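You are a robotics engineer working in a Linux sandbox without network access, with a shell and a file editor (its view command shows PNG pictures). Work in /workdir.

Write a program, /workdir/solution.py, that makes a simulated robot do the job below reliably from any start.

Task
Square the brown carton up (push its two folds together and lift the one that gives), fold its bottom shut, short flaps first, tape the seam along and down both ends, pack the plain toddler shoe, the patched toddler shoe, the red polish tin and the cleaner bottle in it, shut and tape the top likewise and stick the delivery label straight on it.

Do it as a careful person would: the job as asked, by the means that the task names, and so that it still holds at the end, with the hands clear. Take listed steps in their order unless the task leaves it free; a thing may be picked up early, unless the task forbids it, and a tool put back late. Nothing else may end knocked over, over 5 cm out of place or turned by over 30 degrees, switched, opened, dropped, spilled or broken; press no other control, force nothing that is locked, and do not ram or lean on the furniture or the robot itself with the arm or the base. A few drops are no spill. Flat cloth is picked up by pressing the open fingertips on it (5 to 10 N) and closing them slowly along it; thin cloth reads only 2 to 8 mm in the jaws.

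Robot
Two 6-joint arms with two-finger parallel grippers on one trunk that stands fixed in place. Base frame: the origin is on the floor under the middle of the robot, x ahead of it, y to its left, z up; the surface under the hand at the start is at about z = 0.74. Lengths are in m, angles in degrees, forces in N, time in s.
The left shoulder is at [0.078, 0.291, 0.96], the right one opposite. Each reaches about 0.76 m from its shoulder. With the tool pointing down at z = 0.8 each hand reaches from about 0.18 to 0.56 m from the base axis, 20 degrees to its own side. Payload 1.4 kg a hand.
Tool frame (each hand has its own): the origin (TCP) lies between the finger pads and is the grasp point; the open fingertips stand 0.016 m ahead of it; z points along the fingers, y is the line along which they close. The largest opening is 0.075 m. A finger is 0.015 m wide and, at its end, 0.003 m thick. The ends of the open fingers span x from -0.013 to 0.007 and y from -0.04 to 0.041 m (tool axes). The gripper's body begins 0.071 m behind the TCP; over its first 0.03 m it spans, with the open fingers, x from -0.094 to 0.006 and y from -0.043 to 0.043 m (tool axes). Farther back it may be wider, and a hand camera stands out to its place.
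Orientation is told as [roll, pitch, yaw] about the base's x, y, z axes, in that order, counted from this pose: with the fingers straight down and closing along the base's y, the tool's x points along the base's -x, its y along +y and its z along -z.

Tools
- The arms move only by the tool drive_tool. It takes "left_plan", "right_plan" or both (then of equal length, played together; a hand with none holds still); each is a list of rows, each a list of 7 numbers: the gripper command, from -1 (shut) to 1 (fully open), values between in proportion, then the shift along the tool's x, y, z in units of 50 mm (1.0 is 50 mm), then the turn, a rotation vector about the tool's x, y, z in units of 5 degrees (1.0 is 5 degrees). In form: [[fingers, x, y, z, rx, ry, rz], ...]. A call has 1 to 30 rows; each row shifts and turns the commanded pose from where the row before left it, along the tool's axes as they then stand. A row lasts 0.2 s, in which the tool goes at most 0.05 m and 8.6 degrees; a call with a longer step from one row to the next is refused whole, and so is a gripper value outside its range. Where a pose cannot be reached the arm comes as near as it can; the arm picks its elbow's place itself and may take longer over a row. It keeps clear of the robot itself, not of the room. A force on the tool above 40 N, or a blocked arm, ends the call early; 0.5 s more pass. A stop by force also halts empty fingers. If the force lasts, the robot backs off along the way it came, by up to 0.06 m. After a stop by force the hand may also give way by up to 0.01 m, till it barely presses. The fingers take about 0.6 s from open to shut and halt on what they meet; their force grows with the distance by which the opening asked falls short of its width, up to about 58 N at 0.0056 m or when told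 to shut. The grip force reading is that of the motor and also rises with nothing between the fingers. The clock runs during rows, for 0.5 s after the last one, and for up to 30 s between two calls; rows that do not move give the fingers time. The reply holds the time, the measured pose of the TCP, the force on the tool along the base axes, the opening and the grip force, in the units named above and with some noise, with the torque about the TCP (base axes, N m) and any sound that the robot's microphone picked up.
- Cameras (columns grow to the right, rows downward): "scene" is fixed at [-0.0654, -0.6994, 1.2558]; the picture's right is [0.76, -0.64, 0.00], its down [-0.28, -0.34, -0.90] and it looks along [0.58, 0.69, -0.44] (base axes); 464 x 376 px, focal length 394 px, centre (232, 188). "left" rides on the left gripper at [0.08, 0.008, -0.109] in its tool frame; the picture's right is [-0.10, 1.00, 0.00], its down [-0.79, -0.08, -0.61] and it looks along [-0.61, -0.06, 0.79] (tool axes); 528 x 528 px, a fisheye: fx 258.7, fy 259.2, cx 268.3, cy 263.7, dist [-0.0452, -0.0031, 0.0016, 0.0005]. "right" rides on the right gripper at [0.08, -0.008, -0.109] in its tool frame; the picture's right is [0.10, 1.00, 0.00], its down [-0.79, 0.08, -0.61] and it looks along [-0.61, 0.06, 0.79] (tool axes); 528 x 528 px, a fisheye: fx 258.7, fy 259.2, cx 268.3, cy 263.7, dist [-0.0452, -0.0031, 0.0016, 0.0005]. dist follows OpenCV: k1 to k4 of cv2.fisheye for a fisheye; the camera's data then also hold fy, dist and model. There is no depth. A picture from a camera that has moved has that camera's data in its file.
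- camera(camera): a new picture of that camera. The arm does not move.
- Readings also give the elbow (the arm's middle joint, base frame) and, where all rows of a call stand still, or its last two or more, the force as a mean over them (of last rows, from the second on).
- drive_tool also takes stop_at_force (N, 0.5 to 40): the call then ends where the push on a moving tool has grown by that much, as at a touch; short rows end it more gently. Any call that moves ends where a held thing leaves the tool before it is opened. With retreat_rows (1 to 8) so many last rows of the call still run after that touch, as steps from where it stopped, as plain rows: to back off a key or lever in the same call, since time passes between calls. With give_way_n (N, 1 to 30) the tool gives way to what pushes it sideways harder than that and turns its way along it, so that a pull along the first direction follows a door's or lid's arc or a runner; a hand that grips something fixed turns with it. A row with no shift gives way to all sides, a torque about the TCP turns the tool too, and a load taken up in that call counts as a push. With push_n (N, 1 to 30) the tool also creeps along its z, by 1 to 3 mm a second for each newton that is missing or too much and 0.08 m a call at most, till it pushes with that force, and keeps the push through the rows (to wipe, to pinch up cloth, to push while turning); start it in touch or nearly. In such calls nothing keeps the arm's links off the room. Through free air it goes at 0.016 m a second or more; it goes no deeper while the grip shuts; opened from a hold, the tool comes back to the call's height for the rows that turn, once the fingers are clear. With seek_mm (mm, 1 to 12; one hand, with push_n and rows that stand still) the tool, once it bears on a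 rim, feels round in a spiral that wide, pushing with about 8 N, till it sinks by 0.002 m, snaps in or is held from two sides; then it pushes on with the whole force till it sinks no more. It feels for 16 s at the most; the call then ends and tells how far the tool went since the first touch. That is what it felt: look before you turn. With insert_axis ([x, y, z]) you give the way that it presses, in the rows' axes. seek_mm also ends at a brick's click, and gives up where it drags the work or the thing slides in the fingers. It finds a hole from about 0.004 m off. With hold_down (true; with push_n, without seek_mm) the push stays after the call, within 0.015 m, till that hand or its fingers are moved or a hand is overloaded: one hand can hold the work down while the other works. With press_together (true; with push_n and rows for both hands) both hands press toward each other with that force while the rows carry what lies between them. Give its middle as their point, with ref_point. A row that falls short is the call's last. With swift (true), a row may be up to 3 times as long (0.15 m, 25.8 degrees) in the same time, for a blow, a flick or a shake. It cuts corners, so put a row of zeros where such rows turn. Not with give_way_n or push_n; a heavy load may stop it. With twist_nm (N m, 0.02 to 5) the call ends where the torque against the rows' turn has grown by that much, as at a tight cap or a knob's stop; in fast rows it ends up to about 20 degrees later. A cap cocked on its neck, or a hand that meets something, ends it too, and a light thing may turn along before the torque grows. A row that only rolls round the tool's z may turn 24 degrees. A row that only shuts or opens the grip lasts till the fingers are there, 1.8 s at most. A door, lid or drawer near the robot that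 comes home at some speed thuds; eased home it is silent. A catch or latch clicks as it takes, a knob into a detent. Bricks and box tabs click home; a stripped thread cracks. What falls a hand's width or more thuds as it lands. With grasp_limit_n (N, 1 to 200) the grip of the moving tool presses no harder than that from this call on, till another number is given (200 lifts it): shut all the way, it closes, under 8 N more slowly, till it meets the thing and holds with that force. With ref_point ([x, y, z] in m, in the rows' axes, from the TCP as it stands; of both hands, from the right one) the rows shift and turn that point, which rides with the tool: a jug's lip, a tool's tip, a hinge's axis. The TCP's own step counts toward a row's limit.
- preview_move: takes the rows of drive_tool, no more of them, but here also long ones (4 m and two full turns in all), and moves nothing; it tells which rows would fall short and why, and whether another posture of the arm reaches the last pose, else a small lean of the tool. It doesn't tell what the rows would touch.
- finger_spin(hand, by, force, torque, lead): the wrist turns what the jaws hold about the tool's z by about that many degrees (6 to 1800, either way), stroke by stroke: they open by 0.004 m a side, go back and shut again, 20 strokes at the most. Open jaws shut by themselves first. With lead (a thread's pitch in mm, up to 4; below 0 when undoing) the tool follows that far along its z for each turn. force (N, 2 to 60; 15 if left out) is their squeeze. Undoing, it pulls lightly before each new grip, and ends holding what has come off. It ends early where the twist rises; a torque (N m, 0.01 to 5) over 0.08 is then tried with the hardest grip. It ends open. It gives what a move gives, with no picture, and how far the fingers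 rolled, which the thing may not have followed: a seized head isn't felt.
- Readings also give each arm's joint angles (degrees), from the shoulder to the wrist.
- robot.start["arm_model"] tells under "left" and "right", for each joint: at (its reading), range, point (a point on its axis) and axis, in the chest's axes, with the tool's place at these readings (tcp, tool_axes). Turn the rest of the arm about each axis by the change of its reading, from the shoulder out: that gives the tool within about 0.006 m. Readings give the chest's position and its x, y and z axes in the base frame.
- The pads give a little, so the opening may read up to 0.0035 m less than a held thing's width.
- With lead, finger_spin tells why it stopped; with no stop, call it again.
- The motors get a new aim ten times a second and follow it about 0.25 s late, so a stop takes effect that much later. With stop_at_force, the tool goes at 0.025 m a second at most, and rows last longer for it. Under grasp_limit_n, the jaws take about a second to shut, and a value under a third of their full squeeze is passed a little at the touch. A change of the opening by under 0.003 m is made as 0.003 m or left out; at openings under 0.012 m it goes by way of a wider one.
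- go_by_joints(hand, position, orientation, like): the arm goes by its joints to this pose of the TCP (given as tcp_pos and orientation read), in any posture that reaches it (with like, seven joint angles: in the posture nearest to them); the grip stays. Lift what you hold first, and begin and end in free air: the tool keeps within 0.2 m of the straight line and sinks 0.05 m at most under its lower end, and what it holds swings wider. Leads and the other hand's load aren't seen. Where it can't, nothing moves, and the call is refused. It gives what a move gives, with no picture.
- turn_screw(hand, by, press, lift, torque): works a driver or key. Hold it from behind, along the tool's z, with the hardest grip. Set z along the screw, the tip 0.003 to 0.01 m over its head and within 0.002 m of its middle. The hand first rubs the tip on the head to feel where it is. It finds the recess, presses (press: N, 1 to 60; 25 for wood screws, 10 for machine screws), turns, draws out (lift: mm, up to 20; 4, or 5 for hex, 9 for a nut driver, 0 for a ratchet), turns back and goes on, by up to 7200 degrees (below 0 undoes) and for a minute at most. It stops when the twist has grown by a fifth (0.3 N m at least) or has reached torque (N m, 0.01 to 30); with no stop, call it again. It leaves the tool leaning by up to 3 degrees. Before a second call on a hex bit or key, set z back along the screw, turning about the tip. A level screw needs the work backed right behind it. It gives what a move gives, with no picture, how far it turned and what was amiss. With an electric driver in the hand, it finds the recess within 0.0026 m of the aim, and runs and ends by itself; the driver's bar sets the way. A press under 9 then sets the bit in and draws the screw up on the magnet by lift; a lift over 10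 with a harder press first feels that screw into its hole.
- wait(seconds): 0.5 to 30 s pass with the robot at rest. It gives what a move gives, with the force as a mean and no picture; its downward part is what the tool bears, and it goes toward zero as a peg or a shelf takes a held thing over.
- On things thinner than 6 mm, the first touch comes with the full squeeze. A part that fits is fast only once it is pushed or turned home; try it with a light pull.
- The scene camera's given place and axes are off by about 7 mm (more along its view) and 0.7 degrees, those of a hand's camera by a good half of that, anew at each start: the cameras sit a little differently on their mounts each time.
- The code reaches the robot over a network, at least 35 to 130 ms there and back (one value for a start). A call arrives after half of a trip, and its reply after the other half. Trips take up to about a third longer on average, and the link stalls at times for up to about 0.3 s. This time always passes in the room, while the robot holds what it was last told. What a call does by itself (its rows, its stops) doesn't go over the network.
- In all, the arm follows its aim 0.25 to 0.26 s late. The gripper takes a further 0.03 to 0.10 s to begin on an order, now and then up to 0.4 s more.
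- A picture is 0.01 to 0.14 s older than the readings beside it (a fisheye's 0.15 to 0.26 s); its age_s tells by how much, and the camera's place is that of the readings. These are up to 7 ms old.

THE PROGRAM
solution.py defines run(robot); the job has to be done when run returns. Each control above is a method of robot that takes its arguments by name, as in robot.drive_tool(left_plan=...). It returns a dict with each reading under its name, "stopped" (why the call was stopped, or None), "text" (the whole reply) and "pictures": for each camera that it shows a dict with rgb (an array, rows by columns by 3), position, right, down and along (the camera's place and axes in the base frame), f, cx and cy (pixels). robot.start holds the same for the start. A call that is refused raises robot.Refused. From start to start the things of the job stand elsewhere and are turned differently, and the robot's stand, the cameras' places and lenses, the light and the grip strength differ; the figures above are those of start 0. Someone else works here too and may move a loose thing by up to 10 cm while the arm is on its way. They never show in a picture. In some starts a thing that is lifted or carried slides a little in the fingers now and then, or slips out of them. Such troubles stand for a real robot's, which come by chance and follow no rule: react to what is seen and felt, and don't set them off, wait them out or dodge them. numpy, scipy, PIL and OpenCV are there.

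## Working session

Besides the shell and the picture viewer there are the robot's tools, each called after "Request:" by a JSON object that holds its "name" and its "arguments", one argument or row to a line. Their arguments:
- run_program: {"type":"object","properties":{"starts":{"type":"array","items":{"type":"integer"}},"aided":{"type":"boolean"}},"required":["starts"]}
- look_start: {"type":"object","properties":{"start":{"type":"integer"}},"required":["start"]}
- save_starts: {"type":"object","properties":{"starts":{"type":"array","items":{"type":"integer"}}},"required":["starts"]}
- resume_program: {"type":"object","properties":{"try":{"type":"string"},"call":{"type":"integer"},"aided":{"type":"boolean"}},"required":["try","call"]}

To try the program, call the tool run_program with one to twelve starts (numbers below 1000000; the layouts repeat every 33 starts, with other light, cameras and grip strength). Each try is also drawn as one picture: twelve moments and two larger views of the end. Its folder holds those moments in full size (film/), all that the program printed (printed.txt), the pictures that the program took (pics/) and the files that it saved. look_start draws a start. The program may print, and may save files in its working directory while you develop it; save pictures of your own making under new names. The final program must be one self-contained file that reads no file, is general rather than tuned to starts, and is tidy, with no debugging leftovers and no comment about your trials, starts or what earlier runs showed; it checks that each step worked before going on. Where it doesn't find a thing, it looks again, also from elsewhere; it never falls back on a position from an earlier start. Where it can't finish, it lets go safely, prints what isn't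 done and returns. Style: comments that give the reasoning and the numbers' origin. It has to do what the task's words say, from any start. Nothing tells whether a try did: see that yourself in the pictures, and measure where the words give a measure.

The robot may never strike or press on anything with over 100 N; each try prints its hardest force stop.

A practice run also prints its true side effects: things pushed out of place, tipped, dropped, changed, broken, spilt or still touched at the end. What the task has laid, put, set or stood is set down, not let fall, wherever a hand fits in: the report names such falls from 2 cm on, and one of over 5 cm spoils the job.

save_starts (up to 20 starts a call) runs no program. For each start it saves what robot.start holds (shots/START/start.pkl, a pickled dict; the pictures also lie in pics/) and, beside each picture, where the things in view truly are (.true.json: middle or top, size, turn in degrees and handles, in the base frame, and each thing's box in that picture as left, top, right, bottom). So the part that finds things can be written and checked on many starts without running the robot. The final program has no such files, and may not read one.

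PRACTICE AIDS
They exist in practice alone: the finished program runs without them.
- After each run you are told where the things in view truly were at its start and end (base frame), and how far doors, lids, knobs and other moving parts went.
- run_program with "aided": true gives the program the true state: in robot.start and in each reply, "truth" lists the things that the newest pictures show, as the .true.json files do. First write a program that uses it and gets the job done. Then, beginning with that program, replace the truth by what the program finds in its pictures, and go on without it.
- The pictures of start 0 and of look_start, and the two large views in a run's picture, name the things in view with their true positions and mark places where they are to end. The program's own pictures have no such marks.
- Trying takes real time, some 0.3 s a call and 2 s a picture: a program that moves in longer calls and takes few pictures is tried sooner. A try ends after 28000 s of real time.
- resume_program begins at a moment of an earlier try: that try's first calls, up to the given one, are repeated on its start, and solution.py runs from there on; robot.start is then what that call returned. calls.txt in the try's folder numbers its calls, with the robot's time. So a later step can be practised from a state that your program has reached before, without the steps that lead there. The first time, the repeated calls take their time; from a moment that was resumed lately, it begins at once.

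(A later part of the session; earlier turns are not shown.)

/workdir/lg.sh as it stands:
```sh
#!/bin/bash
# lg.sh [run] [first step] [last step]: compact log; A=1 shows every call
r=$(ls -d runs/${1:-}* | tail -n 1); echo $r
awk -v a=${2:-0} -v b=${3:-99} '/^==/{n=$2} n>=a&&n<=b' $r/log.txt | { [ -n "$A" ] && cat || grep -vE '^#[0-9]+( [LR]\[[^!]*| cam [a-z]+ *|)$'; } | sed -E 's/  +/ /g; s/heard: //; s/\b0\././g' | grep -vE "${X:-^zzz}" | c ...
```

```bash
cd /workdir && cat fin/i_carton.py
```

```text
# Where the work is done: x, y and turn, and how far from the table's edge and right end it has to be at least. These
# places lie where both arms reach; they were found by a search over the arms' joint ranges.
SQUARING = (0.425, -0.285, -93, 0.07, 0.51)
FIRST_STAND = (0.385, -0.18, 108, 0.10)
SEALING = (0.42, -0.11, None, 0.11)
TIPPING = (0.30, -0.15, 88, 0.02)
PACKING = (0.39, -0.29, 98, 0.10)
RELAY = (0.42, -0.06, 45, 0.06)
GUN_REST = (0.32, -0.66, 25)
# In the flat carton's frame: its left fold, the crease at which the lower short wall begins, and its right fold.
LEFT_FOLD, LOWER_CREASE, RIGHT_FOLD = vec(-0.205, 0, 0), vec(0.035, 0, 0), vec(0.205, 0, 0)
TIP_EDGE = FINGERTIP + vec(0, 0.003, 0)  # of the shut right fingers, on their left side


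def sliding(start, end):
    return [start.toward(end, share) for share in np.linspace(0, 1, 6)]


def fold_axes(lean, ahead):
    """In the flat carton's frame: the back of the shut fingers toward a fold, pointing to the right by `lean`."""
    return rot(vec(0, 1, 0), -lean) @ leaning(90, ahead)


def backstop(flat, ahead, out=0.0, up=0.0, lean=35):
    """The left fingertips on the table at the left fold; they lean away, so that the rising wall has room."""
    return flat @ tipped(LEFT_FOLD + vec(-out, 0, up + 0.0017), fold_axes(lean, ahead))


def backstop_lean(scene, flat, *but):
    return best((0, 10, 20, -10, 30), lambda k: scene.rig.ease("left", [backstop(flat, k, 0.014, up) for up in (0.004, 0.06)], 0, "carton", *but),
                "reach the left fold")


def work_room(scene):
    """The room that the carton's squaring and sealing take, as balls."""
    flat = scene.spot(*SQUARING)
    poses = [backstop(flat, backstop_lean(scene, flat, "gun", *GOODS), 0.014, up) for up in (0, 0.06)]
    blocks = [(at @ Pose((0, 0, 0.007)), vec(0.207, 0.141, 0.007)) for at in sliding(level(*scene.places["carton"]), flat)[1:]]
    blocks += [(flat @ Pose(LEFT_FOLD, rot(vec(0, 1, 0), -135)) @ Pose((0.085, 0, 0)), vec(0.085, 0.141, 0.012)),  # the over-folded wall
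               (flat @ Pose(RIGHT_FOLD + vec(0.03, 0, 0.05)), vec(0.025, 0.07, 0.05))]  # the right fingers
    blocks += [(scene.spot(*spot) @ Pose((0, 0, 0.02)), vec(0.14, 0.105, 0.02)) for spot in (FIRST_STAND, SEALING, PACKING)]
    return np.vstack([hand_balls("left", pose, 0) for pose in poses] + [block_balls(*block) for block in blocks])


def in_the_way(name, at, room, gap):
    return min(gap_to_block(room, *block) for block in bulk_blocks(THINGS[name], at)) < gap


def stroke(scene, steps, corner, leans):
    """Takes a corner of the shut right fingertips through places on the gun, each with a push."""
    rig, outward = scene.rig, heading(steps[0][0] - arm_base("right"))
    ways = ([tipped(place, leaning(outward + swing, lean), corner).pressing(push) for place, push in steps]
            for lean in leans for swing in (0, 30, -30))
    way = best(ways, lambda poses: rig.ease("right", poses, 0, "gun"), "reach the gun")
    rig.fingers(right=0)
    rig.travel("right", way[0])
    rig.settle("right")
    rig.move(speed=0.04, right=way[1:])


def push_gun_over(scene, at):
    """The gun stands on edge: a push near the top of its roll topples it, on to its plate if there is room on that side."""
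    def room(way):
        return 1 + min(scene.rig.room(bulk_balls(GUN, at.shifted(by * way)), "table", "gun") for by in (0.04, 0.08))

    way = best((-at.r[:, 2], at.r[:, 2]), room, "topple the gun")
    steps = [(at.at(ROLL) + by * way + up * UP, 0 * UP) for by, up in ((-0.07, 0.1), (-0.07, 0.035), (0.015, 0.035), (0.015, 0.08))]
    stroke(scene, steps, FINGERTIP, (0, 20, 35, 50, 65))


def drag_gun(scene, at):
    """Draws the gun, under a fingertip on its roll, to the nearest place where the hand can take it."""
    def merit(by):
        room = [scene.rig.room(bulk_balls(GUN, at.shifted(share * by)), "table", "gun") for share in (0, 0.33, 0.67, 1)]
        return (min(room) >= min(room[0], 0.01) and room[-1] > 0.02 and scene.on_table(drum(*(at.at(ROLL) + by)[:2], 0.05, (0,))).all()
                and gun_ease(scene, at.shifted(by)))

    by = best((to.p - TABLE_Z * UP for to in places_near(level(0, 0, 0), 0.24, 0.03, (0,)) if to.p[:2].any()), merit, "draw the gun near")
    top, push = at.at((0.125, 0.015, 0.029)) + 0.029 * UP, 6 * unit(by) - 12 * UP
    stroke(scene, [(top + 0.04 * UP, 0 * UP), (top, 0 * UP), (top, -12 * UP), (top + 0.2 * by, push), (top + by, push),
                   (top + by, 0 * UP), (top + by + 0.04 * UP, 0 * UP)], EDGE_END, (33, 25, 40, 46))


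def raised(at, angle):
    """The gun with its handle lifted, so that it stands on its nose at an angle."""
    nose = min(at.at(cuboid((0.2475,), (0,), (0.004, 0.054))), key=lambda corner: corner[2])
    turn = rot(cross(UP, at.r[:, 0]), angle + math.degrees(math.asin(at.r[2, 0])))
    return Pose((*nose[:2], TABLE_Z), turn) @ Pose(-nose) @ at if angle else at


def raising(scene, at, ramps=(0, 180), highs=(15, 30, 0, 45, -15)):
    """The ease with which the hand can raise the gun to 60 degrees, and how: its poses, the way that its ramp faces,
    and by how much it points toward the nose at the top."""
    def arc(ramp, high, low):
        return [tipped(raised(at, angle).at((-0.01, 0, 0.024)),
                       leaning(heading(at.r[:, 0]) + ramp, (low + (high - low) * angle / 60) * cs(ramp)[0]), PAD) for angle in (0, 15, 30, 45, 60)]

    def merit(way):
        return scene.rig.ease("right", [way[-1].shifted(0.02 * UP), way[2], way[0], clear_of(way[0])], 0.06, "gun") / 0.6

    return easiest(((arc(*how), *how[:2]) for how in itertools.product(ramps, highs, (0, 20, -20, 35, 48))), lambda option: merit(option[0]))


def turn_gun_over(scene, at):
    """The gun lies plate up. In a pinch of 14 N it swings between the pads: so it is raised on its nose,
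    gripped hard to be tilted past the upright, and let down the other way up."""
    rig, plans = scene.rig, []
    places = [to for to in places_near(level(*GUN_REST), 0.2, 0.05, range(-120, 121, 20)) if fits(scene, "gun", to, 0.015)]

    def choose(at):
        up, ramp, high = best([raising(scene, at)], lambda plan: plan[0], "raise the gun")[1]
        to = best(places, lambda to: raising(scene, to, (180 - ramp,), (60 - high,))[0], "lay the gun down")
        plans.append((at, up, to, raising(scene, to, (180 - ramp,), (60 - high,))[1][0]))
        return GUN_CARRY._replace(pose=at.inverse() @ up[0], force=14)

    take(scene, "right", "gun", choose)
    at, up, to, down = plans[-1]
    rig.load["right"] = Load(weight=2.3)  # its nose bears the rest
    rig.move(speed=0.06, rest=2, right=up[1:])
    rig.fingers(rows=6, right=0)
    note_held(scene, "right", "gun", GUN_CARRY._replace(pose=raised(at, 60).inverse() @ up[-1]))
    rig.move(speed=0.06, right=up[-1].shifted(0.02 * UP))
    rig.travel("right", down[-1].shifted(0.02 * UP), speed=0.1)
    rig.load["right"] = Load(weight=2.3)
    rig.move(speed=0.03, rest=2, right=down[-1])
    rig.fingers(rows=6, force=14, right=0)
    rig.move(speed=0.06, rest=2, right=down[-2::-1])
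    scene.put("gun", (*to.p[:2], heading(to.r[:, 0])))
    release(scene, "right", 0.06)
    rig.move(speed=0.08, right=clear_of(down[0]))


def gun_ease(scene, at):
    """How well the hand can take the gun as it lies, on its plate or the other way up."""
    if at.r[2, 2] < 0:
        return raising(scene, at)[0]
    return easiest(all_grips("gun"), lambda grip: grip_ease(scene, "right", "gun", at, grip))[0]


def right_gun(scene):
    """After a fall: finds the gun, and gets it back on to its plate and into reach."""
    for _ in range(6):
        at = scene.known("gun", "right")
        mend = push_gun_over if abs(at.r[2, 2]) < 0.9 else drag_gun if gun_ease(scene, at) < 0.4 else turn_gun_over if at.r[2, 2] < 0 else None
        if mend is None:
            return
        scene.rig.park("left")
        try:
            mend(scene, at)
        finally:
            scene.dropped.add("gun")
    raise Trouble("the gun does not get back on to its plate")


def put_gun_down(scene):
    if scene.held["right"]:
        set_down(scene, "right", scene.rest)
    with contextlib.suppress(Trouble):  # if it has fallen, the arms had better know where it lies
        scene.known("gun", "right")


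def put_gun_aside(scene):
    """The gun has to be out of the carton's room, and to lie so that the hand can take it for taping."""
    def suits(at, slack):
        return (grip_ease(scene, "right", "gun", at, GUN_WORK) > 0.6 + 15 * slack and not in_the_way("gun", at, scene.room, 0.012 + slack)
                and fits(scene, "gun", at, 0.008 + slack))

    if scene.home is None:
        scene.room = work_room(scene)
        scene.home = scene.rest = scene.at("gun")
    put_gun_down(scene)
    right_gun(scene)
    if not suits(scene.at("gun"), 0):
        places = (at for slack in (0.014, 0.005) for at in places_near(level(*GUN_REST), 0.18, 0.02, range(-30, 31, 10)) if suits(at, slack))
        carry(scene, "right", "gun", list(itertools.islice(places, 10)))
    scene.rest = scene.at("gun")


def put_goods_aside(scene):
    scene.rig.park("right")
    for name in GOODS:
        at = scene.known(name, "left")
        if in_the_way(name, at, scene.room, 0.012):
            turns = range(-90, 91, 30) if "shoe" in name else (0,)
            places = (to for to in places_near(level(*scene.places[name]), 0.4, 0.025, turns) if math.dist(to.p[:2], arm_base("left")[:2]) < 0.56
                      and fits(scene, name, to, 0.03) and not in_the_way(name, to, scene.room, 0.025))
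            carry(scene, "left", name, list(itertools.islice(places, 40)))
    scene.rig.park("left")


def slide_flat(scene):
    """Drags the flat carton to its place under both hands' fingertips; only the pads' corners have any friction."""
    rig, to = scene.rig, scene.spot(*SQUARING)
    for leans in ((33, 25, 40, 48), (33, 25, 40, 48), (25, 33, 40, 48), (20, 28, 40, 48)):  # from about 45 on, the pads lift off
        flat = scene.locate("carton", "right")
        if np.linalg.norm(flat.p - to.p) < 0.015 and abs(heading(to.r.T @ flat.r[:, 0])) < 5:
            return
        way = sliding(flat, to)

        def finger(h, at, up=0.0, push=vec(0, 0, 0), how=None):
            lean, swing = how or hold[h]
            place = at.at((-0.155, 0, 0.009 + up) if h == "left" else (0.12, 0, 0.011 + up))
            return tipped(place, leaning(heading(place - arm_base(h)) - SIDE[h] * swing, lean), EDGE_END).pressing(push)

        def merit(h, how):
            # Steep fingers that point the way they go would wedge themselves against the friction of 0.4.
            along = finger(h, flat, how=how).r[:, 2]
            free = math.sqrt(1 - along[2] ** 2) + 0.4 * along[2] * unit(along * vec(1, 1, 0)) @ ahead[h]
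            return min(free / 0.4, rig.ease(h, [finger(h, at, how=how) for at in way], 0, "carton"))

        ahead = {h: unit(finger(h, to, how=(0, 0)).p - finger(h, flat, how=(0, 0)).p) for h in HANDS}
        hold = {h: best(itertools.product(leans, (0, 40, -40, 80)), functools.partial(merit, h), "reach the flat carton") for h in HANDS}
        rig.fingers(left=0, right=0)
        rig.approach(**{h: finger(h, flat, 0.04) for h in HANDS})
        rig.settle(*HANDS)
        rig.move(speed=0.05, **{h: [finger(h, flat), finger(h, flat, 0, -6 * UP)] for h in HANDS})
        # The soft wrists trail by the drag, some 3 N each, so they are led by that.
        rig.move(speed=0.04, rest=2, **{h: [finger(h, at, 0, 2.5 * ahead[h] - 6 * UP) for at in way[1:]] for h in HANDS})
        rig.move(speed=0.06, **{h: [finger(h, to), finger(h, to, 0.05)] for h in HANDS})
        scene.put("carton", (*to.p[:2], heading(to.r[:, 0])))
        rig.park("left")
    raise Trouble("the flat carton does not follow the fingers")


def feel_table(rig, hand):
    """Tells the slanting fingertips, 12 mm above the table, to go 4 mm into it: some 15 N. Returns by how much its
    height was misjudged. A stop on force would not do, for the joints' friction sets that off in free air."""
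    start = rig.goal[hand]
    rig.move(speed=0.012, rest=1, **{hand: start.shifted(-0.016 * UP)})
    off = rig.pose(hand).at(FINGERTIP)[2] - start.at(FINGERTIP)[2] + 0.012
    rig.move(speed=0.05, rest=1, **{hand: start})
    log("   table", hand, round(off, 4))
    return np.clip(off, -0.003, 0.003)


def square_up(scene):
    """The left fingertips back the left fold; the right ones push the right fold toward it and lift it."""
    rig, flat = scene.rig, level(*scene.places["carton"])
    ahead = backstop_lean(scene, flat)
    # The wall clears the left hand up to 60 degrees more than that leans. Below about 100 degrees the creases'
    # spring can make the carton slide if the hand leaves, so it leans as far as there is room for.
    last = 60 + best((52, 46, 40, 35), lambda k: 2 * rig.ease("left", [backstop(flat, ahead, 0, 0.004, k)], 0, "carton"), "back the left fold")

    def fold(angle):
        """The right fold's crease when the walls stand at an angle, and the line to it from the left fold."""
        place = LOWER_CREASE + 2 * SHORT * vec(cs(angle)[0], 0, cs(angle)[1])
        return place + found, unit(place - LEFT_FOLD)

    def on_edge(angle, push=0.0, out=0.0):
        """The fingertips' edge, for they alone have friction, on that crease."""
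        place, line = fold(angle)
        r = fold_axes(np.interp(angle, (50, 75), (-25, -10)), 4)
        return (flat @ tipped(place + out * line, r, TIP_EDGE)).pressing(-push * flat.r @ line)

    def on_corner(angle, push=0.0, out=0.0):
        """The fingers' slippery back on the raised fold, 20 mm from their tips; it tapers by 12 degrees. At first it
        pushes toward the left fold, later so steeply that the table's friction alone holds the carton."""
        place, line = fold(angle)
        slope = max(math.degrees(math.asin(line[2])), np.interp(angle, (60, 92, 115, 135), (0, 63, 63, 55)))
        r = fold_axes(slope - 12, np.interp(angle, (20, 80), (4, 18)))
        away = vec(cs(slope)[0], 0, cs(slope)[1])
        return (flat @ tipped(place + (0.011 + out) * away + 0.02 * r[:, 2], r)).pressing(-push * flat.r @ away)

    def behind(angle=0.0, push=0.0, out=0.0, up=-0.003):
        lean = np.interp(angle, (75, last), (35, last - 60))
        return backstop(flat, ahead, out, up + off["left"], lean).pressing(0.6 * push * flat.r[:, 0])

    def squeeze(finger, *steps):
        """Returns how far apart the two hands' fingertips are then."""
        rig.move(speed=0.035, rest=3, right=[finger(*step) for step in steps], left=[behind(*step) for step in steps])
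        watch(steps[-1], round(np.linalg.norm(rig.pose("right").at(FINGERTIP) - rig.pose("left").at(FINGERTIP)), 3))  # dev
        return np.linalg.norm(rig.pose("right").at(FINGERTIP) - rig.pose("left").at(FINGERTIP))

    rig.fingers(left=0, right=0)
    beside = {"left": backstop(flat, ahead, 0.014, 0.012), "right": flat @ tipped(RIGHT_FOLD + vec(0.02, 0, 0.0133), fold_axes(-25, 4))}
    rig.approach(**{h: beside[h].shifted(0.04 * UP) for h in HANDS})
    rig.move(speed=0.06, **beside)
    rig.settle(*HANDS)
    off = {h: feel_table(rig, h) for h in HANDS}
    rig.move(speed=0.03, left=[behind(out=0.014), behind()])
    # The push has a lever only within 2.5 mm of the crease, which lies 10 mm above the table. The soft wrist
    # lets the tips sink as they meet the fold, so the height is corrected by where they have got to.
    found = (0.008 + off["right"]) * UP
    for _ in range(6):
        rig.move(speed=0.025, rest=1, right=[on_edge(2, 0, 0.006), on_edge(2, 0, -0.018)])
        x, _, z = flat.local(rig.pose("right").at(TIP_EDGE)) - off["right"] * UP
        log("   edge", round(x, 4), round(z, 4))
        if abs(z - 0.01) < 0.0012:
            break
        rig.move(speed=0.04, right=on_edge(2, 0, 0.006))
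        found = found + (0.01 - z) * UP
    # Once the carton is off the table, its weight no longer holds it flat, and the folds give at about 12 N.
    rig.move(speed=0.03, right=on_edge(12, 1, -0.018))
    found = vec(x - RIGHT_FOLD[0], 0, 0.004 + off["right"])
    if squeeze(on_edge, (12, 5)) < 0.395:
        raise Trouble("the fingertips have slipped off a fold")
    if abs(squeeze(on_edge, (14, 17), (16, 17), (25, 13), (40, 8), (55, 5), (72, 3)) - 0.34) > 0.018:
        raise Trouble("the fold has not risen with the fingers")
    # That leaves the fold some 5 cm high, for a better hold. The creases keep only about 0.6 of a fold, so the
    # wall is then taken on to its stop at 135 degrees.
    rig.move(speed=0.05, left=behind(), right=[on_edge(65), on_edge(50, 0, 0.01), on_edge(35, 0, 0.03), on_edge(20, 0, 0.035), on_corner(11, 0, 0.025)])
    watch("back")  # dev
    squeeze(on_corner, (11, 0), (20, 6), (35, 5), (50, 4), (60, 3), (76, 2), (84, 2), (92, 2), (last, 2))
    rig.move(speed=0.08, left=[behind(last, 0, 0.04, 0.03), behind(0, 0, 0.11, 0.16)])
    watch(95)  # dev
    rig.move(speed=0.04, rest=2, right=[on_corner(angle, 1.5) for angle in np.linspace(last, 135, 4)] + [on_corner(139, 3)])
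    watch(141)  # dev
    rig.wait(12)  # the creases creep, which is worth 15 degrees
    rig.move(speed=0.05, right=[on_corner(angle) for angle in (135, 115, 105, 92)] + [on_corner(88, 0, 0.015), on_corner(88, 0, 0.04)])
    watch("end")  # dev
    middle = flat.at((LEFT_FOLD + LOWER_CREASE) / 2)
    scene.set_carton(Carton((*middle[:2], heading(-flat.r[:, 0])), True, OPEN, OPEN))
    rig.park("left")
    if abs(scene.locate_carton("right", shear_step=4).shear) > 20:
        raise Trouble("the carton has not stayed square")


def on_the_way(before, after):
    """The carton in either posture, at several places between the two."""
    return [carton.at(before.place + share * (after.place - before.place) + (x, 0, 0))
            for carton in (before, after) for share in (0, 0.5, 1) for x in (-0.06, 0, 0.06)]


def stand_up(scene, spot):
    """Stands the lying carton on its far end: the right hand pinches the upper flap at the near end and lifts it."""
    rig, carton, to = scene.rig, scene.carton, scene.spot(*spot)
    if not carton.lying:  # it has dropped on to its feet
        return shift(scene, spot)
    standing = Carton((*to.p[:2], heading(to.r[:, 0])), False, carton.lower, carton.upper)
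    tube = Pose(carton.walls().p, rot_z(carton.place[2] - 90))  # x runs away from the robot
    edge = vec(carton.below, 0, -OUTSIDE[1])  # that it rolls on
    start, end = Pose(tube.at(edge), tube.r), to @ Pose((0, OUTSIDE[1], 0), rot_z(-90))

    def pinch(skew, angle, share=1.0, lift=0.0, bend=0.0):
        at = start.toward(end, share).shifted(lift * UP) @ Pose((0, 0, 0), rot(vec(0, 1, 0), angle)) @ Pose(-edge)
        jaws = Pose((0.014 - FLAP, 0, 0), tool_axes(vec(cs(skew)[0], cs(skew)[1], 0), vec(0, -1, 0)))
        bent, straight = (at @ Pose((-WALL, 0, SHORT + 0.002), rot(vec(0, 1, 0), b)) @ jaws for b in (bend, 0))
        return bent if 0 < angle < 70 else Pose(straight.p, bent.r)

    # It hangs from the flap at 56 degrees, and is carried so. The flap's bend, which springs back, spares the wrist.
    way = ((0, 0, 0, 15), (8, 0, 0, 15), (25, 0.2, 0, 15), (42, 0.55, 0.005, 10), (56, 0.9, 0.015, 3), (56, 1, 0.015, 0),
           (58, 1, 0, 0), (70, 1, 0, -4), (80, 1, 0, -9), (90, 1, 0, -18))

    def merit(skew):
        return 0.5 + margin("right", pinch(skew, *way[0]) @ Pose((0, 0, -0.045)), *(pinch(skew, *step) for step in way)) / 12

    skew = best((-8, 0, 8, -16, 16, 24, -24, 32, 40), merit, "stand the carton up")
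    way, away = [pinch(skew, *step) for step in way], pinch(skew, 90, 1, 0, -32) @ Pose((0, 0, -0.045))
    rig.fingers(right=0.05)
    rig.travel("right", way[0] @ Pose((0, 0, -0.045)))
    rig.settle("right")
    rig.move(speed=0.06, right=way[0])
    rig.fingers(rows=4, right=0)
    check_flap(rig)
    rig.load["right"], scene.outcomes = Load(weight=1.3), on_the_way(carton, standing)
    rig.move(speed=0.08, spin=25, rest=1, right=way[1:-2])
    rig.load["right"] = NO_LOAD
    rig.fingers(right=0.012)  # past its balance it settles by itself, between loose fingers
    rig.move(speed=0.06, spin=25, rest=1, right=way[-2:])
    rig.fingers(right=0.04)
    rig.move(speed=0.08, right=away)
    scene.set_carton(standing)
    scene.outcomes = []
    scene.locate_carton("right", shear_step=3 * (carton.lower == OPEN))


def check_flap(rig):
    if not 0.001 < rig.opening("right") < 0.008:
        raise Trouble("the flap is not between the fingers")


def shift(scene, spot):
    """Moves the standing carton by its near long flap."""
    rig, to = scene.rig, scene.spot(*spot)
    for _ in range(3):
        carton = scene.carton
        box = carton.frame()
        if np.linalg.norm(box.p - to.p) < 0.012 and abs(heading(to.r.T @ box.r[:, 0])) < 4:
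            return

        def pinch(at, lean, up=0.0):
            # Higher up, the wrist can't point straight down.
            return at @ Pose((0, SHORT + 0.001, carton.height() - 0.023 + up), rot(vec(1, 0, 0), -250 * up) @ leaning(180, lean))

        lean = best((0, 10, 20, 30, -10, 40), lambda k: 0.5 + margin("right", pinch(box, k), pinch(to, k)) / 10,
                    "reach the near flap")
        rig.fingers(right=0.05)
        rig.travel("right", pinch(box, lean, 0.05))
        rig.move(speed=0.08, right=pinch(box, lean))
        rig.settle("right")
        rig.fingers(rows=4, right=0)
        check_flap(rig)
        rig.move(speed=0.05, spin=20, right=[pinch(at, lean, 0.005) for at in sliding(box, to)])
        rig.settle("right")
        rig.move(speed=0.05, right=pinch(to, lean))
        rig.fingers(right=0.04)
        rig.move(speed=0.08, right=pinch(to, lean, 0.05))
        scene.set_carton(carton.at((*to.p[:2], heading(to.r[:, 0]))))
        scene.locate_carton("right")


def tip_over(scene):
    """Lays the standing carton down, its open end toward the robot.

    Each hand's pads straddle an end wall's upper edge near the front, and make a pivot that it swings on.
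    """
    rig, carton, edge = scene.rig, scene.locate_carton("right"), scene.spot(*TIPPING)
    if carton.lying:  # it has dropped that way
        return
    lying = Carton((*edge.at((0, -carton.below - 0.008, 0))[:2], heading(edge.r[:, 0])), True, SHUT, OPEN)
    far, high = OUTSIDE[1] + 0.066, carton.height() - 0.022  # the pivot, from the edge that the carton rolls on

    def pivot(angle):
        # Lifted, it hangs at 58 degrees; till then it is free to be carried to where it is to lie.
        c, s = cs(max(angle, 50))
        at = (carton.frame() @ Pose((0, 0.066, 0))).toward(edge @ Pose((0, far * c - high * s, 0)), min(angle / 45, 1))
        return at.shifted((high * cs(angle)[0] + far * cs(angle)[1] + np.interp(angle, (0, 45, 55), (0, 0.008, 0))) * UP)

    def pad(h, at, ahead, gap=0.0, push=0.0):
        inward = -SIDE[h] * at.r[:, 0]
        along = inward * (0.85 if h == "left" else 0.75) - UP - at.r[:, 1] * ahead
        r = rot_z(-0.35 * (heading(at.r[:, 0]) - 90)) @ tool_axes(along, at.r[:, 1])
        corner = max((vec(x, -0.0375 * np.sign(r[:, 1] @ inward), 0.016) for x in (-0.008, 0.001)), key=lambda c: r @ c @ inward)
        return tipped(at.p - inward * (OUTSIDE[0] + gap), r, corner).pressing(push * inward)

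    way = [pivot(angle) for angle in (0, 10, 20, 30, 40, 45, 50, 55, 62, 70, 80, 90)]
    ahead = {h: best(options, lambda k: 0.3 + margin(h, *(pad(h, at, k) for at in way)) / 10, "reach the carton's ends")
             for h, options in (("left", (0.25, 0.5, 0.75, 0.0)), ("right", (1.0, 0.75, 1.25, 0.5)))}
    rig.fingers(left=0.075, right=0.075)
    rig.approach(**{h: pad(h, way[0], ahead[h], 0.025).shifted(0.015 * UP) for h in HANDS})
    rig.move(speed=0.05, **{h: pad(h, way[0], ahead[h], 0.015) for h in HANDS})
    rig.settle(*HANDS)
    rig.move(speed=0.03, rest=2, **{h: [pad(h, way[0], ahead[h], 0, push) for push in (0, 8)] for h in HANDS})
    scene.outcomes = on_the_way(carton, lying)
    rig.heard.clear()
    rig.move(speed=0.05, spin=25, rest=2, **{h: [pad(h, at, ahead[h], 0, 8) for at in way[1:]] for h in HANDS})
    rig.move(speed=0.04, **{h: [pad(h, way[-1], ahead[h]), pad(h, way[-1], ahead[h], 0.03).shifted(0.015 * UP)] for h in HANDS})
    if "thud" in rig.heard:
        raise Trouble("the carton has slipped from between the hands")
    scene.set_carton(lying)
    scene.outcomes = []
    rig.park("left")
    scene.locate_carton("right")
```

```bash
cd /workdir && cat fin/k_job.py; A=1 W=260 ./lg.sh 119_start96 5 5 | cut -c1-330 | head -50
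```

```text
def put_gun_back(scene):
    def away():  # at its handle or at its roll; 5 cm and 30 degrees are allowed
        ends = cuboid((0, 0.125), (0,), (0,))
        return np.linalg.norm(scene.at("gun").at(ends) - scene.home.at(ends), axis=1).max() > 0.029

    if scene.home is None:
        return
    right_gun(scene)
    if away():
        scene.rig.park("left")
        carry(scene, "right", "gun", list(places_near(scene.home, 0.01, 0.01, (0, -5, 5))))
        scene.locate("gun", "right")
        if away():
            raise Trouble("the gun does not lie where it was found")


# Each step: what it does, the function and its further arguments, and how many steps to go back if it fails.
STEPS = (("look round", (Scene.survey,), 0),
         ("put the tape gun aside", (put_gun_aside,), 0),
         ("put the goods aside", (put_goods_aside,), 0),
         ("slide the flat carton into reach", (slide_flat,), 0),
         ("square the carton up", (square_up,), 1),
         ("stand it bottom up", (stand_up, FIRST_STAND), 0),
         ("fold the short bottom flaps", (fold_short,), 0),
         ("bring it between the hands", (shift, SEALING), 0),
         ("have the tape gun ready", (put_gun_aside,), 0),
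         ("fold the long bottom flaps", (fold_long,), 0),
         ("tape the bottom", (tape,), 2),
         ("put the tape gun aside again", (put_gun_aside,), 0),
         ("tip the carton over", (tip_over,), 0),
         ("stand it upright", (stand_up, PACKING), 0),
         *((f"pack the {name}", (pack, name), 0) for name in GOODS),
         ("bring the carton between the hands", (shift, SEALING), 0),
         ("fold the short top flaps", (fold_short,), 0),
         ("set it straight again", (shift, SEALING), 0),
         ("have the tape gun ready again", (put_gun_aside,), 0),
         ("fold the long top flaps", (fold_long,), 0),
         ("tape the top", (tape,), 2),
         ("put the tape gun down", (put_gun_down,), 0),
         ("stick the label on", (stick_label,), 0),
         ("see that the label lies straight", (check_label,), 0),
         ("put the tape gun back", (put_gun_back,), 0),
         ("take the hands away", (lambda scene: scene.rig.park(*HANDS),), 0))


def let_go(scene):
    """After a setback: draws the hands back, puts down what they still hold, and parks them; one that holds flaps down stays."""
    rig = scene.rig

    def loosen(h):
        if scene.held[h]:
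            name, grip = scene.held[h]
            rig.fingers(rows=5, force=grip.force, **{h: 0})
            if grip.widths[0] < rig.opening(h) < grip.widths[1]:
                return
            under = rig.pose(h) @ grip.pose.inverse()
            scene.put(name, (*under.p[:2], heading(under.r[:, 0])))  # it has fallen about there
            scene.dropped.add(name)
        release(scene, h, max(rig.opening(h) + 0.012, 0.02))

    def draw_back(h):
        if np.linalg.norm(rig.pose(h).p - PARKED[h].p) > 0.03:
            rig.move(speed=0.05, **{h: clear_of(rig.pose(h), 0.03)})

    def unload(h):
        if scene.held[h]:
            name, grip = scene.held[h]
            set_down(scene, h, best(places_near(level(*scene.places[name]), 0.12, 0.02, (0, -20, 20)),
                                    lambda at: fits(scene, name, at, 0.01) and grip_ease(scene, h, name, at, grip), f"put the {name} down"))

    for action, hand in itertools.product((loosen, draw_back, unload, rig.park), ("right",) if holds_flaps(scene) else HANDS):
        with contextlib.suppress(Exception):  # each of these is worth doing even if the one before has failed
            action(hand)
    if scene.carton:
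            scene.locate_carton("right")


def run(robot):
    robot = spied(robot)  # dev
    scene, done, setbacks = Scene(Rig(robot)), 0, collections.Counter()
    done = resumed(scene)  # dev
    while done < len(STEPS):
        what, (step, *arguments), back = STEPS[done]
        if checkpoint(scene, done): return  # dev
        try:
            step(scene, *arguments)
            done += 1
        except Exception as trouble:  # whatever it is, a refused call too: the hands have to let go safely
            print(f"Trying to {what}: {trouble}")
            if halted(scene, trouble): return  # dev
            setbacks[done] += 1
            if setbacks[done] > 5:
                scene.hold = None
                # The last two steps tidy up, and are still tried.
                following = max(done + 1, len(STEPS) - 2)
                print("Not done:", "; ".join(what for what, _, _ in STEPS[done:following]))
                done = following
            else:
                done -= back
            let_go(scene)
runs/119_start96
== 5 stand it bottom up call 131 t249 cpu24
 best stand the carton up -8 1.57
#132 R[388,-263,984] F[1,1,1] o51 e[-1,-2,2]
#133 R[186,47,1063] F[3,-3,-1] o51 e[-75,142,125] !right hand out of reach, approached as far as the arm can: row 13 (row 13: the arm would meet the robot's body; short by .005 m and 1.0 degrees)
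TROUBLE a move was stopped: a row fell short | _play < move < travel < stand_up
#134 cam scene 
#135 cam left 
#136 cam right 
#137 L[366,293,1179] F[1,0,3] o20 e[-1,0,0]
#138 R[186,48,1062] F[-2,3,0] o62 e[0,0,-1]
#139 R[186,48,1062] F[-1,4,0] o62 e[17,5,-24] !right hand out of reach, approached as far as the arm can: row 1 (row 1: the arm would meet the robot's body; short by .009 m and .0 degrees)
== 5 stand it bottom up call 139 t260 cpu26
 best stand the carton up -8 1.57
#140 R[186,48,1063] F[2,-3,0] o51 e[1,0,1]
#141
#142 R[257,-96,939] F[0,-2,2] o51 e[-3,-1,1]
#143 R[260,-96,937] F[-2,3,-2] o51 e[-3,-1,-1]
#144 R[303,-106,927] F[-2,1,1] o51 e[-1,-1,1]
#145 R[304,-108,934] F[0,-2,4] o3 e[0,-3,8]
#146 R[444,-189,1062] F[-3,-1,-4] o3 e[-1,-1,2]
#147 R[444,-188,1062] F[1,2,2] o13 e[-1,-1,2]
#148 R[543,-157,1016] F[-7,-3,-3] o13 e[2,-1,3]
#149 R[542,-157,1016] F[-4,-2,-2] o40 e[1,-1,3]
#150 R[515,-159,1051] F[4,2,2] o40 e[-1,-1,-1]
#151 R[311,-223,1037] F[0,0,2] o40 e[0,-5,1]
#153 cam right 
#154 R[289,-312,958] F[0,2,0] o40 e[-2,-1,-1]
#156 cam right 
 carton .506 -.159 108 shear -1 q0.97
```

```bash
cd /workdir && ./lg.sh 119_start96 0 3 | cut -c1-200; grep -h "ends" runs/11[479]_start*/log.txt | cut -c1-80 | sort | awk '{print $2}' | tr '\n' ' '; echo; A=1 W=260 ./lg.sh 119_start95 5 5 | cut -c1-200 | head -30; grep -l "" runs/*_start30/log.txt runs/*_start63/log.txt
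```

```text
runs/119_start96
== 0 look round call 0 t0 cpu0
calibrate 940 [ 39 102 162 171 113 0 94 145 136 113 177 47 56 108 68 100 145 61 43] miss .32 play .62 errors .68
 search gun .534 -.486 36 q0.86 
 search carton .516 -.120 -73 q1.00 
 card .84 -.3 .12
 search label .617 .292 6 q0.85 
 search plain shoe .477 .314 -12 q0.55 
 search patched shoe .471 .162 -8 q0.49 
 search tin .680 .088 0 q0.77 
 search bottle .565 .401 0 q0.71 
 clutter [ .59 -.66] [.04 .04]
 clutter [ .86 -.67] [.1 .1]
 edge .35 ends [-.72 .525]
== 1 put the tape gun aside call 59 t74 cpu22
 best reach the left fold 0 1
 best reach the left fold 0 1
 search gun .532 -.486 36 q0.68 
 best carry the gun 1
 search gun .534 -.485 36 q0.77 
== 2 put the goods aside call 76 t120 cpu22
== 3 slide the flat carton into reach call 77 t123 cpu22
 search carton .518 -.117 -73 q0.99 
 best reach the flat carton (33, 0) 1
 best reach the flat carton (33, 0) 1
 search carton .441 -.205 -89 q1.03 
 best reach the flat carton (33, 0) 1
 best reach the flat carton (33, 0) 1
 search carton .434 -.210 -91 q1.02 
reach reach reach reach reach reach reach reach reach reach reach reach reach reach reach reach reach reach reach reach reach reach reach reach reach reach reach reach reach reach reach reach reach reach reach reach reach reach reach reach reach reach reach reach reach reach reach reach reach reach reach reach reach reach reach reach reach reach reach reach reach reach reach reach reach reach reach reach 0.155 0.16 0.16 0.165 0.165 0.165 0.17 0.17 0.205 0.205 0.205 0.21 0.21 0.21 0.215 0.215 0.215 0.22 0.24 0.245 0.25 0.25 0.255 0.255 0.26 0.265 0.265 0.265 0.3 0.3 0.305 0.305 0.315 0.35 0.35 
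runs/119_start95
== 5 stand it bottom up call 124 t238 cpu23
 best stand the carton up -8 1.6
#125 R[381,-304,983] F[1,-1,2] o50 e[1,0,0]
#126 R[269,-150,924] F[0,2,-3] o50 e[0,1,-1]
#127 R[269,-151,926] F[-2,2,-2] o50 e[1,1,-1]
#128 R[312,-160,917] F[0,1,1] o50 e[0,-1,0]
#129 R[312,-163,926] F[0,0,6] o3 e[0,-4,9]
#130 R[376,-186,1053] F[-3,-1,-1] o3 e[-1,-2,-1]
#131 R[376,-185,1053] F[-1,0,0] o12 e[-1,-1,-1]
#132 R[475,-154,1009] F[-4,-2,-2] o12 e[2,-1,1]
#133 R[475,-154,1010] F[0,-1,0] o40 e[2,0,1]
#134 R[448,-155,1045] F[4,1,2] o40 e[0,0,-2]
#135 R[256,-219,1033] F[-1,-1,-3] o40 e[1,0,-1]
#137 cam right 
#138 R[242,-318,962] F[2,-2,2] o40 e[-1,0,-1]
#140 cam right 
 carton .395 -.166 108 shear 0 q0.97
runs/105_start30/log.txt
runs/107_start30/log.txt
runs/113_start63/log.txt
```

View /workdir/runs/119_start96/film.png

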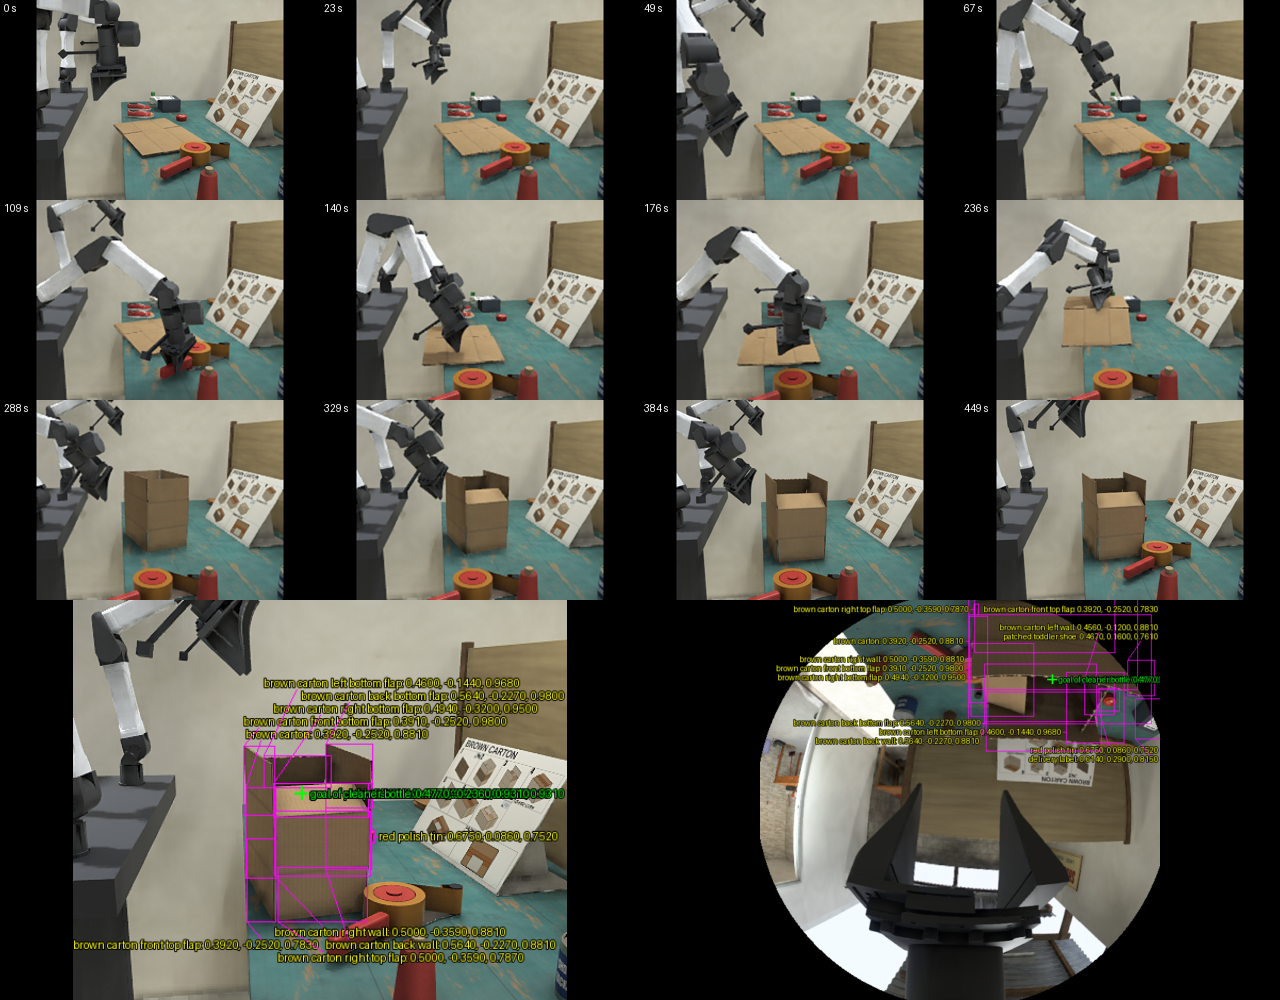

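```bash
cd /workdir && for r in 107_start30 113_start63; do ./lg.sh $r 4 7 | cut -c1-160; done; A=1 W=260 ./lg.sh 119_start96 6 6 | cut -c1-200 | head -64
```

```text
runs/107_start30
== 4 square the carton up call 102 t169 cpu22
 best reach the left fold 0 1
 table left -.0025
 table right -.0008
 edge .1917 .0094
 watch (12, 5) .406 [432, -117, 751] y-92 t4
#119 cam scene lew=73
 watch (72, 3) .333 [432, -118, 743] y-92 t1
#121 cam scene lew=19
 watch back [431, -145, 742] y-92 t0
#124 cam scene lew=98
 watch (95, 2) .289 [435, -120, 744] y-92 t1
#126 cam scene lew=96
 watch 95 [432, -116, 742] y-92 t0
#128 cam scene lew=135
 watch 141 [432, -108, 742] y-92 t0
#131 cam scene lew=93
 watch end [432, -108, 742] y-92 t0
 carton .436 -.098 89 off 4 6 1 shear 4 q1.16
== 5 stand it bottom up call 138 t249 cpu23
 best stand the carton up -8 1.58
#151 cam right lew=85
 carton .460 -.158 99 off -6 9 -10 shear 1 q1.02
== 6 fold the short bottom flaps call 154 t280 cpu25
 best reach the short flaps 0 1.46
 best reach the short flaps 0 1.5
#160 cam scene lebf=21 lew=80 ribf=21
 watch [15. 14.] [383, -174, 881] y-71 t90
#162 cam scene babf=-3 frbf=-3 lebf=29 lew=80 ribf=29
 watch [28. 28.] [383, -173, 881] y-71 t90
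#164 cam scene babf=-4 frbf=-3 frtf=-4 lebf=30 lew=80 ribf=34
 watch [30. 35.] [389, -171, 881] y-71 t90
TROUBLE the short flaps jam | fold_short
#166 cam scene lebf=13 lew=80 ribf=15
 carton .466 -.142 108 off 0 18 -1 shear 1 q1.01
== 6 fold the short bottom flaps call 180 t315 cpu25
 best reach the short flaps 0 1.57
 best reach the short flaps 0 1.06
#186 cam scene lebf=24 lew=80 ribf=25
 watch [17. 17.] [378, -159, 881] y-72 t90
#188 cam scene babf=-4 frbf=-3 lebf=32 lew=81 ribf=35
 watch [33. 29.] [380, -160, 881] y-72 t90
#190 cam scene babf=-7 frbf=-4 lebf=39 lew=82 ribf=50
 watch [44. 46.] [382, -162, 881] y-72 t90
#192 cam scene babf=-8 frbf=-4 lebf=65 lew=86 ribf=74
 watch [76. 76.] [395, -171, 881] y-72 t90
#194 cam scene frtf=3 lebf=116 lew=88 ribf=114
 watch [111. 118.] [391, -178, 881] y-71 t90
#196 cam scene frtf=4 lebf=149 lew=88 ribf=134
 watch [138. 141.] [390, -178, 881] y-71 t90
#198 cam scene frtf=4 lebf=158 lew=87 ribf=138
 watch [146. 147.] [389, -178, 881] y-71 t90
#200 cam scene frtf=4 lebf=161 lew=87 ribf=142
 watch [149. 150.] [389, -178, 881] y-71 t90
#203 cam scene lebf=99 lew=88 ribf=93
 watch [72. 72.] [389, -178, 881] y-71 t90
 carton .477 -.146 109 off 5 7 -0 shear 0 q1.07
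== 7 bring it between the hands call 211 t370 cpu26
 best reach the near flap 10 .85
#224 cam right lebf=99 lew=88 ribf=86
 carton .470 -.110 135 off 3 6 -0 shear 0 q1.15
runs/113_start63
== 4 square the carton up call 91 t146 cpu22
 best reach the left fold 0 1
 table left -.0024
 table right -.0028
 edge .196 .0102
 watch (12, 5) .406 [431, -119, 751] y-91 t4
#108 cam scene lew=74
 watch (72, 3) .331 [431, -120, 743] y-92 t1
#110 cam scene lew=10
 watch back [432, -144, 742] y-91 t0
#113 cam scene lew=96
 watch (95, 2) .291 [432, -120, 743] y-91 t1
#115 cam scene lew=95
 watch 95 [432, -120, 742] y-91 t0
#117 cam scene lew=135
 watch 141 [433, -115, 742] y-91 t0
#120 cam scene lew=93
 watch end [433, -115, 742] y-91 t0
 carton .438 -.108 90 off 5 2 1 shear 2 q1.02
== 5 stand it bottom up call 127 t226 cpu22
 best stand the carton up -8 1.59
#140 cam right lew=86
 carton .475 -.160 108 off 6 6 0 shear -1 q0.96
== 6 fold the short bottom flaps call 143 t258 cpu24
 best reach the short flaps 0 1.21
 best reach the short flaps 10 1.49
#149 cam scene lebf=22 lew=86 ribf=22
 watch [14. 13.] [386, -186, 881] y-72 t90
#151 cam scene lebf=31 lew=86 ribf=31
 watch [30. 26.] [386, -186, 881] y-72 t90
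#153 cam scene lebf=46 lew=86 ribf=51
 watch [48. 50.] [386, -186, 881] y-72 t90
#155 cam scene batf=3 lebf=83 lew=88 ribf=84
 watch [86. 87.] [389, -189, 881] y-72 t90
#157 cam scene lebf=115 lew=88 ribf=114
 watch [113. 118.] [389, -189, 881] y-72 t90
#159 cam scene lebf=143 lew=88 ribf=136
 watch [139. 141.] [388, -189, 881] y-72 t90
#161 cam scene lebf=150 lew=88 ribf=142
 watch [146. 147.] [388, -189, 881] y-72 t90
#163 cam scene lebf=156 lew=88 ribf=146
 watch [151. 151.] [388, -189, 881] y-72 t90
#166 cam scene lebf=96 lew=88 ribf=89
 watch [70. 72.] [388, -189, 881] y-72 t90
 carton .475 -.160 108 off 4 5 -0 shear 0 q0.93
== 7 bring it between the hands call 174 t311 cpu25
 best reach the near flap 10 .91
 carton .465 -.111 136 off 3 6 1 shear 0 q0.98
runs/119_start96
== 6 fold the short bottom flaps call 156 t288 cpu27
 best reach the short flaps 30 1.14
 best reach the short flaps 10 1.49
#157 L[366,294,1179] F[0,0,-1] o0 e[0,1,0] R[289,-312,958] F[0,1,0] o0 e[-2,-1,-1]
#158 R[554,-327,1015] F[-3,0,0] o0 e[-3,-1,-1]
#159
#160 L[450,7,1022] F[-4,6,-2] o0 e[-2,1,-1]
#161 L[452,6,1023] F[-2,3,-1] o0 e[-2,0,-1] R[558,-326,1015] F[-5,2,-2] o0 e[-2,0,-1]
#162 L[477,-56,1014] F[0,2,6] o0 e[0,9,8] R[544,-268,1001] F[-1,-3,0] o0 e[7,-12,3]
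#163 L[483,-66,1002] F[-2,6,2] o0 e[2,11,7] R[542,-255,993] F[1,-3,3] o0 e[12,-13,7]
#164 L[489,-76,990] F[-1,2,9] o0 e[5,9,11] R[538,-242,978] F[-2,-2,1] o0 e[12,-9,6]
#165 L[499,-87,972] F[-2,9,21] o0 e[12,1,27] R[539,-232,948] F[-3,-3,3] o0 e[12,-5,6]
#166 L[498,-94,958] F[-5,11,28] o0 e[18,-15,41] R[537,-232,924] F[-1,0,4] o0 e[5,3,6]
#167 L[499,-98,951] F[-5,13,33] o0 e[24,-32,50] R[538,-242,904] F[-1,1,4] o0 e[1,5,2]
#168 L[491,-76,976] F[4,-6,4] o0 e[5,-4,6] R[538,-245,964] F[4,0,3] o0 e[2,-1,0]
TROUBLE the short flaps jam | fold_short
#169 cam scene 
#170 cam left 
#171 cam right 
#172 L[492,-77,981] F[2,-2,5] o20 e[6,-4,10]
#173 R[540,-244,963] F[6,0,2] o20 e[4,0,-1]
#174 L[486,-70,1007] F[0,0,-2] o20 e[1,-1,-1]
#175 R[540,-252,989] F[-3,1,-2] o20 e[2,0,-2]
#176 L[369,299,1174] F[0,0,-3] o20 e[1,1,-2]
#177 R[363,-354,1175] F[1,1,2] o20 e[2,2,-1]
#178 R[368,-198,1036] F[0,0,2] o20 e[1,0,1]
#180 cam right 
#181 R[349,-292,957] F[3,-1,1] o20 e[0,-1,-2]
#183 cam right 
 carton .506 -.179 106 shear -1 q0.90
== 6 fold the short bottom flaps call 183 t330 cpu27
 best reach the short flaps 30 .74
 best reach the short flaps 10 1.44
#184 L[368,299,1175] F[1,0,2] o0 e[1,1,-2] R[349,-293,957] F[0,1,2] o0 e[0,-1,-2]
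#185 R[552,-348,1015] F[0,1,1] o0 e[0,0,0]
#186 L[458,-10,1025] F[-1,2,-1] o0 e[0,2,2]
#187 L[458,-12,1024] F[-4,6,-3] o0 e[0,2,2] R[552,-348,1015] F[-1,0,0] o0 e[1,-1,-1]
#188 L[481,-85,1012] F[-4,7,2] o0 e[2,-1,8] R[529,-280,997] F[-2,0,-1] o0 e[0,-2,0]
#189 L[485,-98,1003] F[-2,5,3] o0 e[3,-1,10] R[525,-266,986] F[-4,0,-2] o0 e[1,-2,0]
#190 L[489,-108,992] F[-4,7,7] o0 e[5,-3,15] R[520,-256,971] F[2,0,1] o0 e[0,-2,-1]
#191 L[497,-120,970] F[-4,7,12] o0 e[10,-12,27] R[523,-247,942] F[-1,0,0] o0 e[1,1,1]
#192 L[499,-124,956] F[-3,6,23] o0 e[18,-25,42] R[524,-251,921] F[-2,2,3] o0 e[-2,5,3]
#193 L[497,-123,946] F[-6,10,29] o0 e[21,-37,47] R[528,-260,904] F[0,2,2] o0 e[-3,9,2]
#194 L[486,-97,969] F[4,-6,1] o0 e[-1,-4,0] R[532,-268,962] F[-3,2,-2] o0 e[1,-3,-2]
TROUBLE the short flaps jam | fold_short
#195 cam scene 
#196 cam left 
#197 cam right 
#198 L[486,-96,967] F[3,-4,1] o20 e[-1,-3,-1]
#199 R[531,-268,962] F[3,0,1] o20 e[1,-3,-2]
#200 L[478,-92,992] F[-4,4,-2] o20 e[1,-1,-2]
#201 R[528,-278,990] F[-6,2,-3] o20 e[1,-1,-1]
#202 L[368,296,1180] F[2,0,2] o20 e[0,-2,4]
#203 R[361,-355,1176] F[2,0,4] o20 e[0,2,-1]
#204 R[369,-212,1034] F[0,0,2] o20 e[3,0,-1]
#206 cam right 
#207 R[343,-307,958] F[2,-1,1] o20 e[0,-2,-1]
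#209 cam right 
 carton .490 -.252 97 shear -1 q0.87
== 6 fold the short bottom flaps call 209 t372 cpu28
TROUBLE no way is found to reach the short flaps | best < fold_short
#210 cam scene 
#211 cam left 
```

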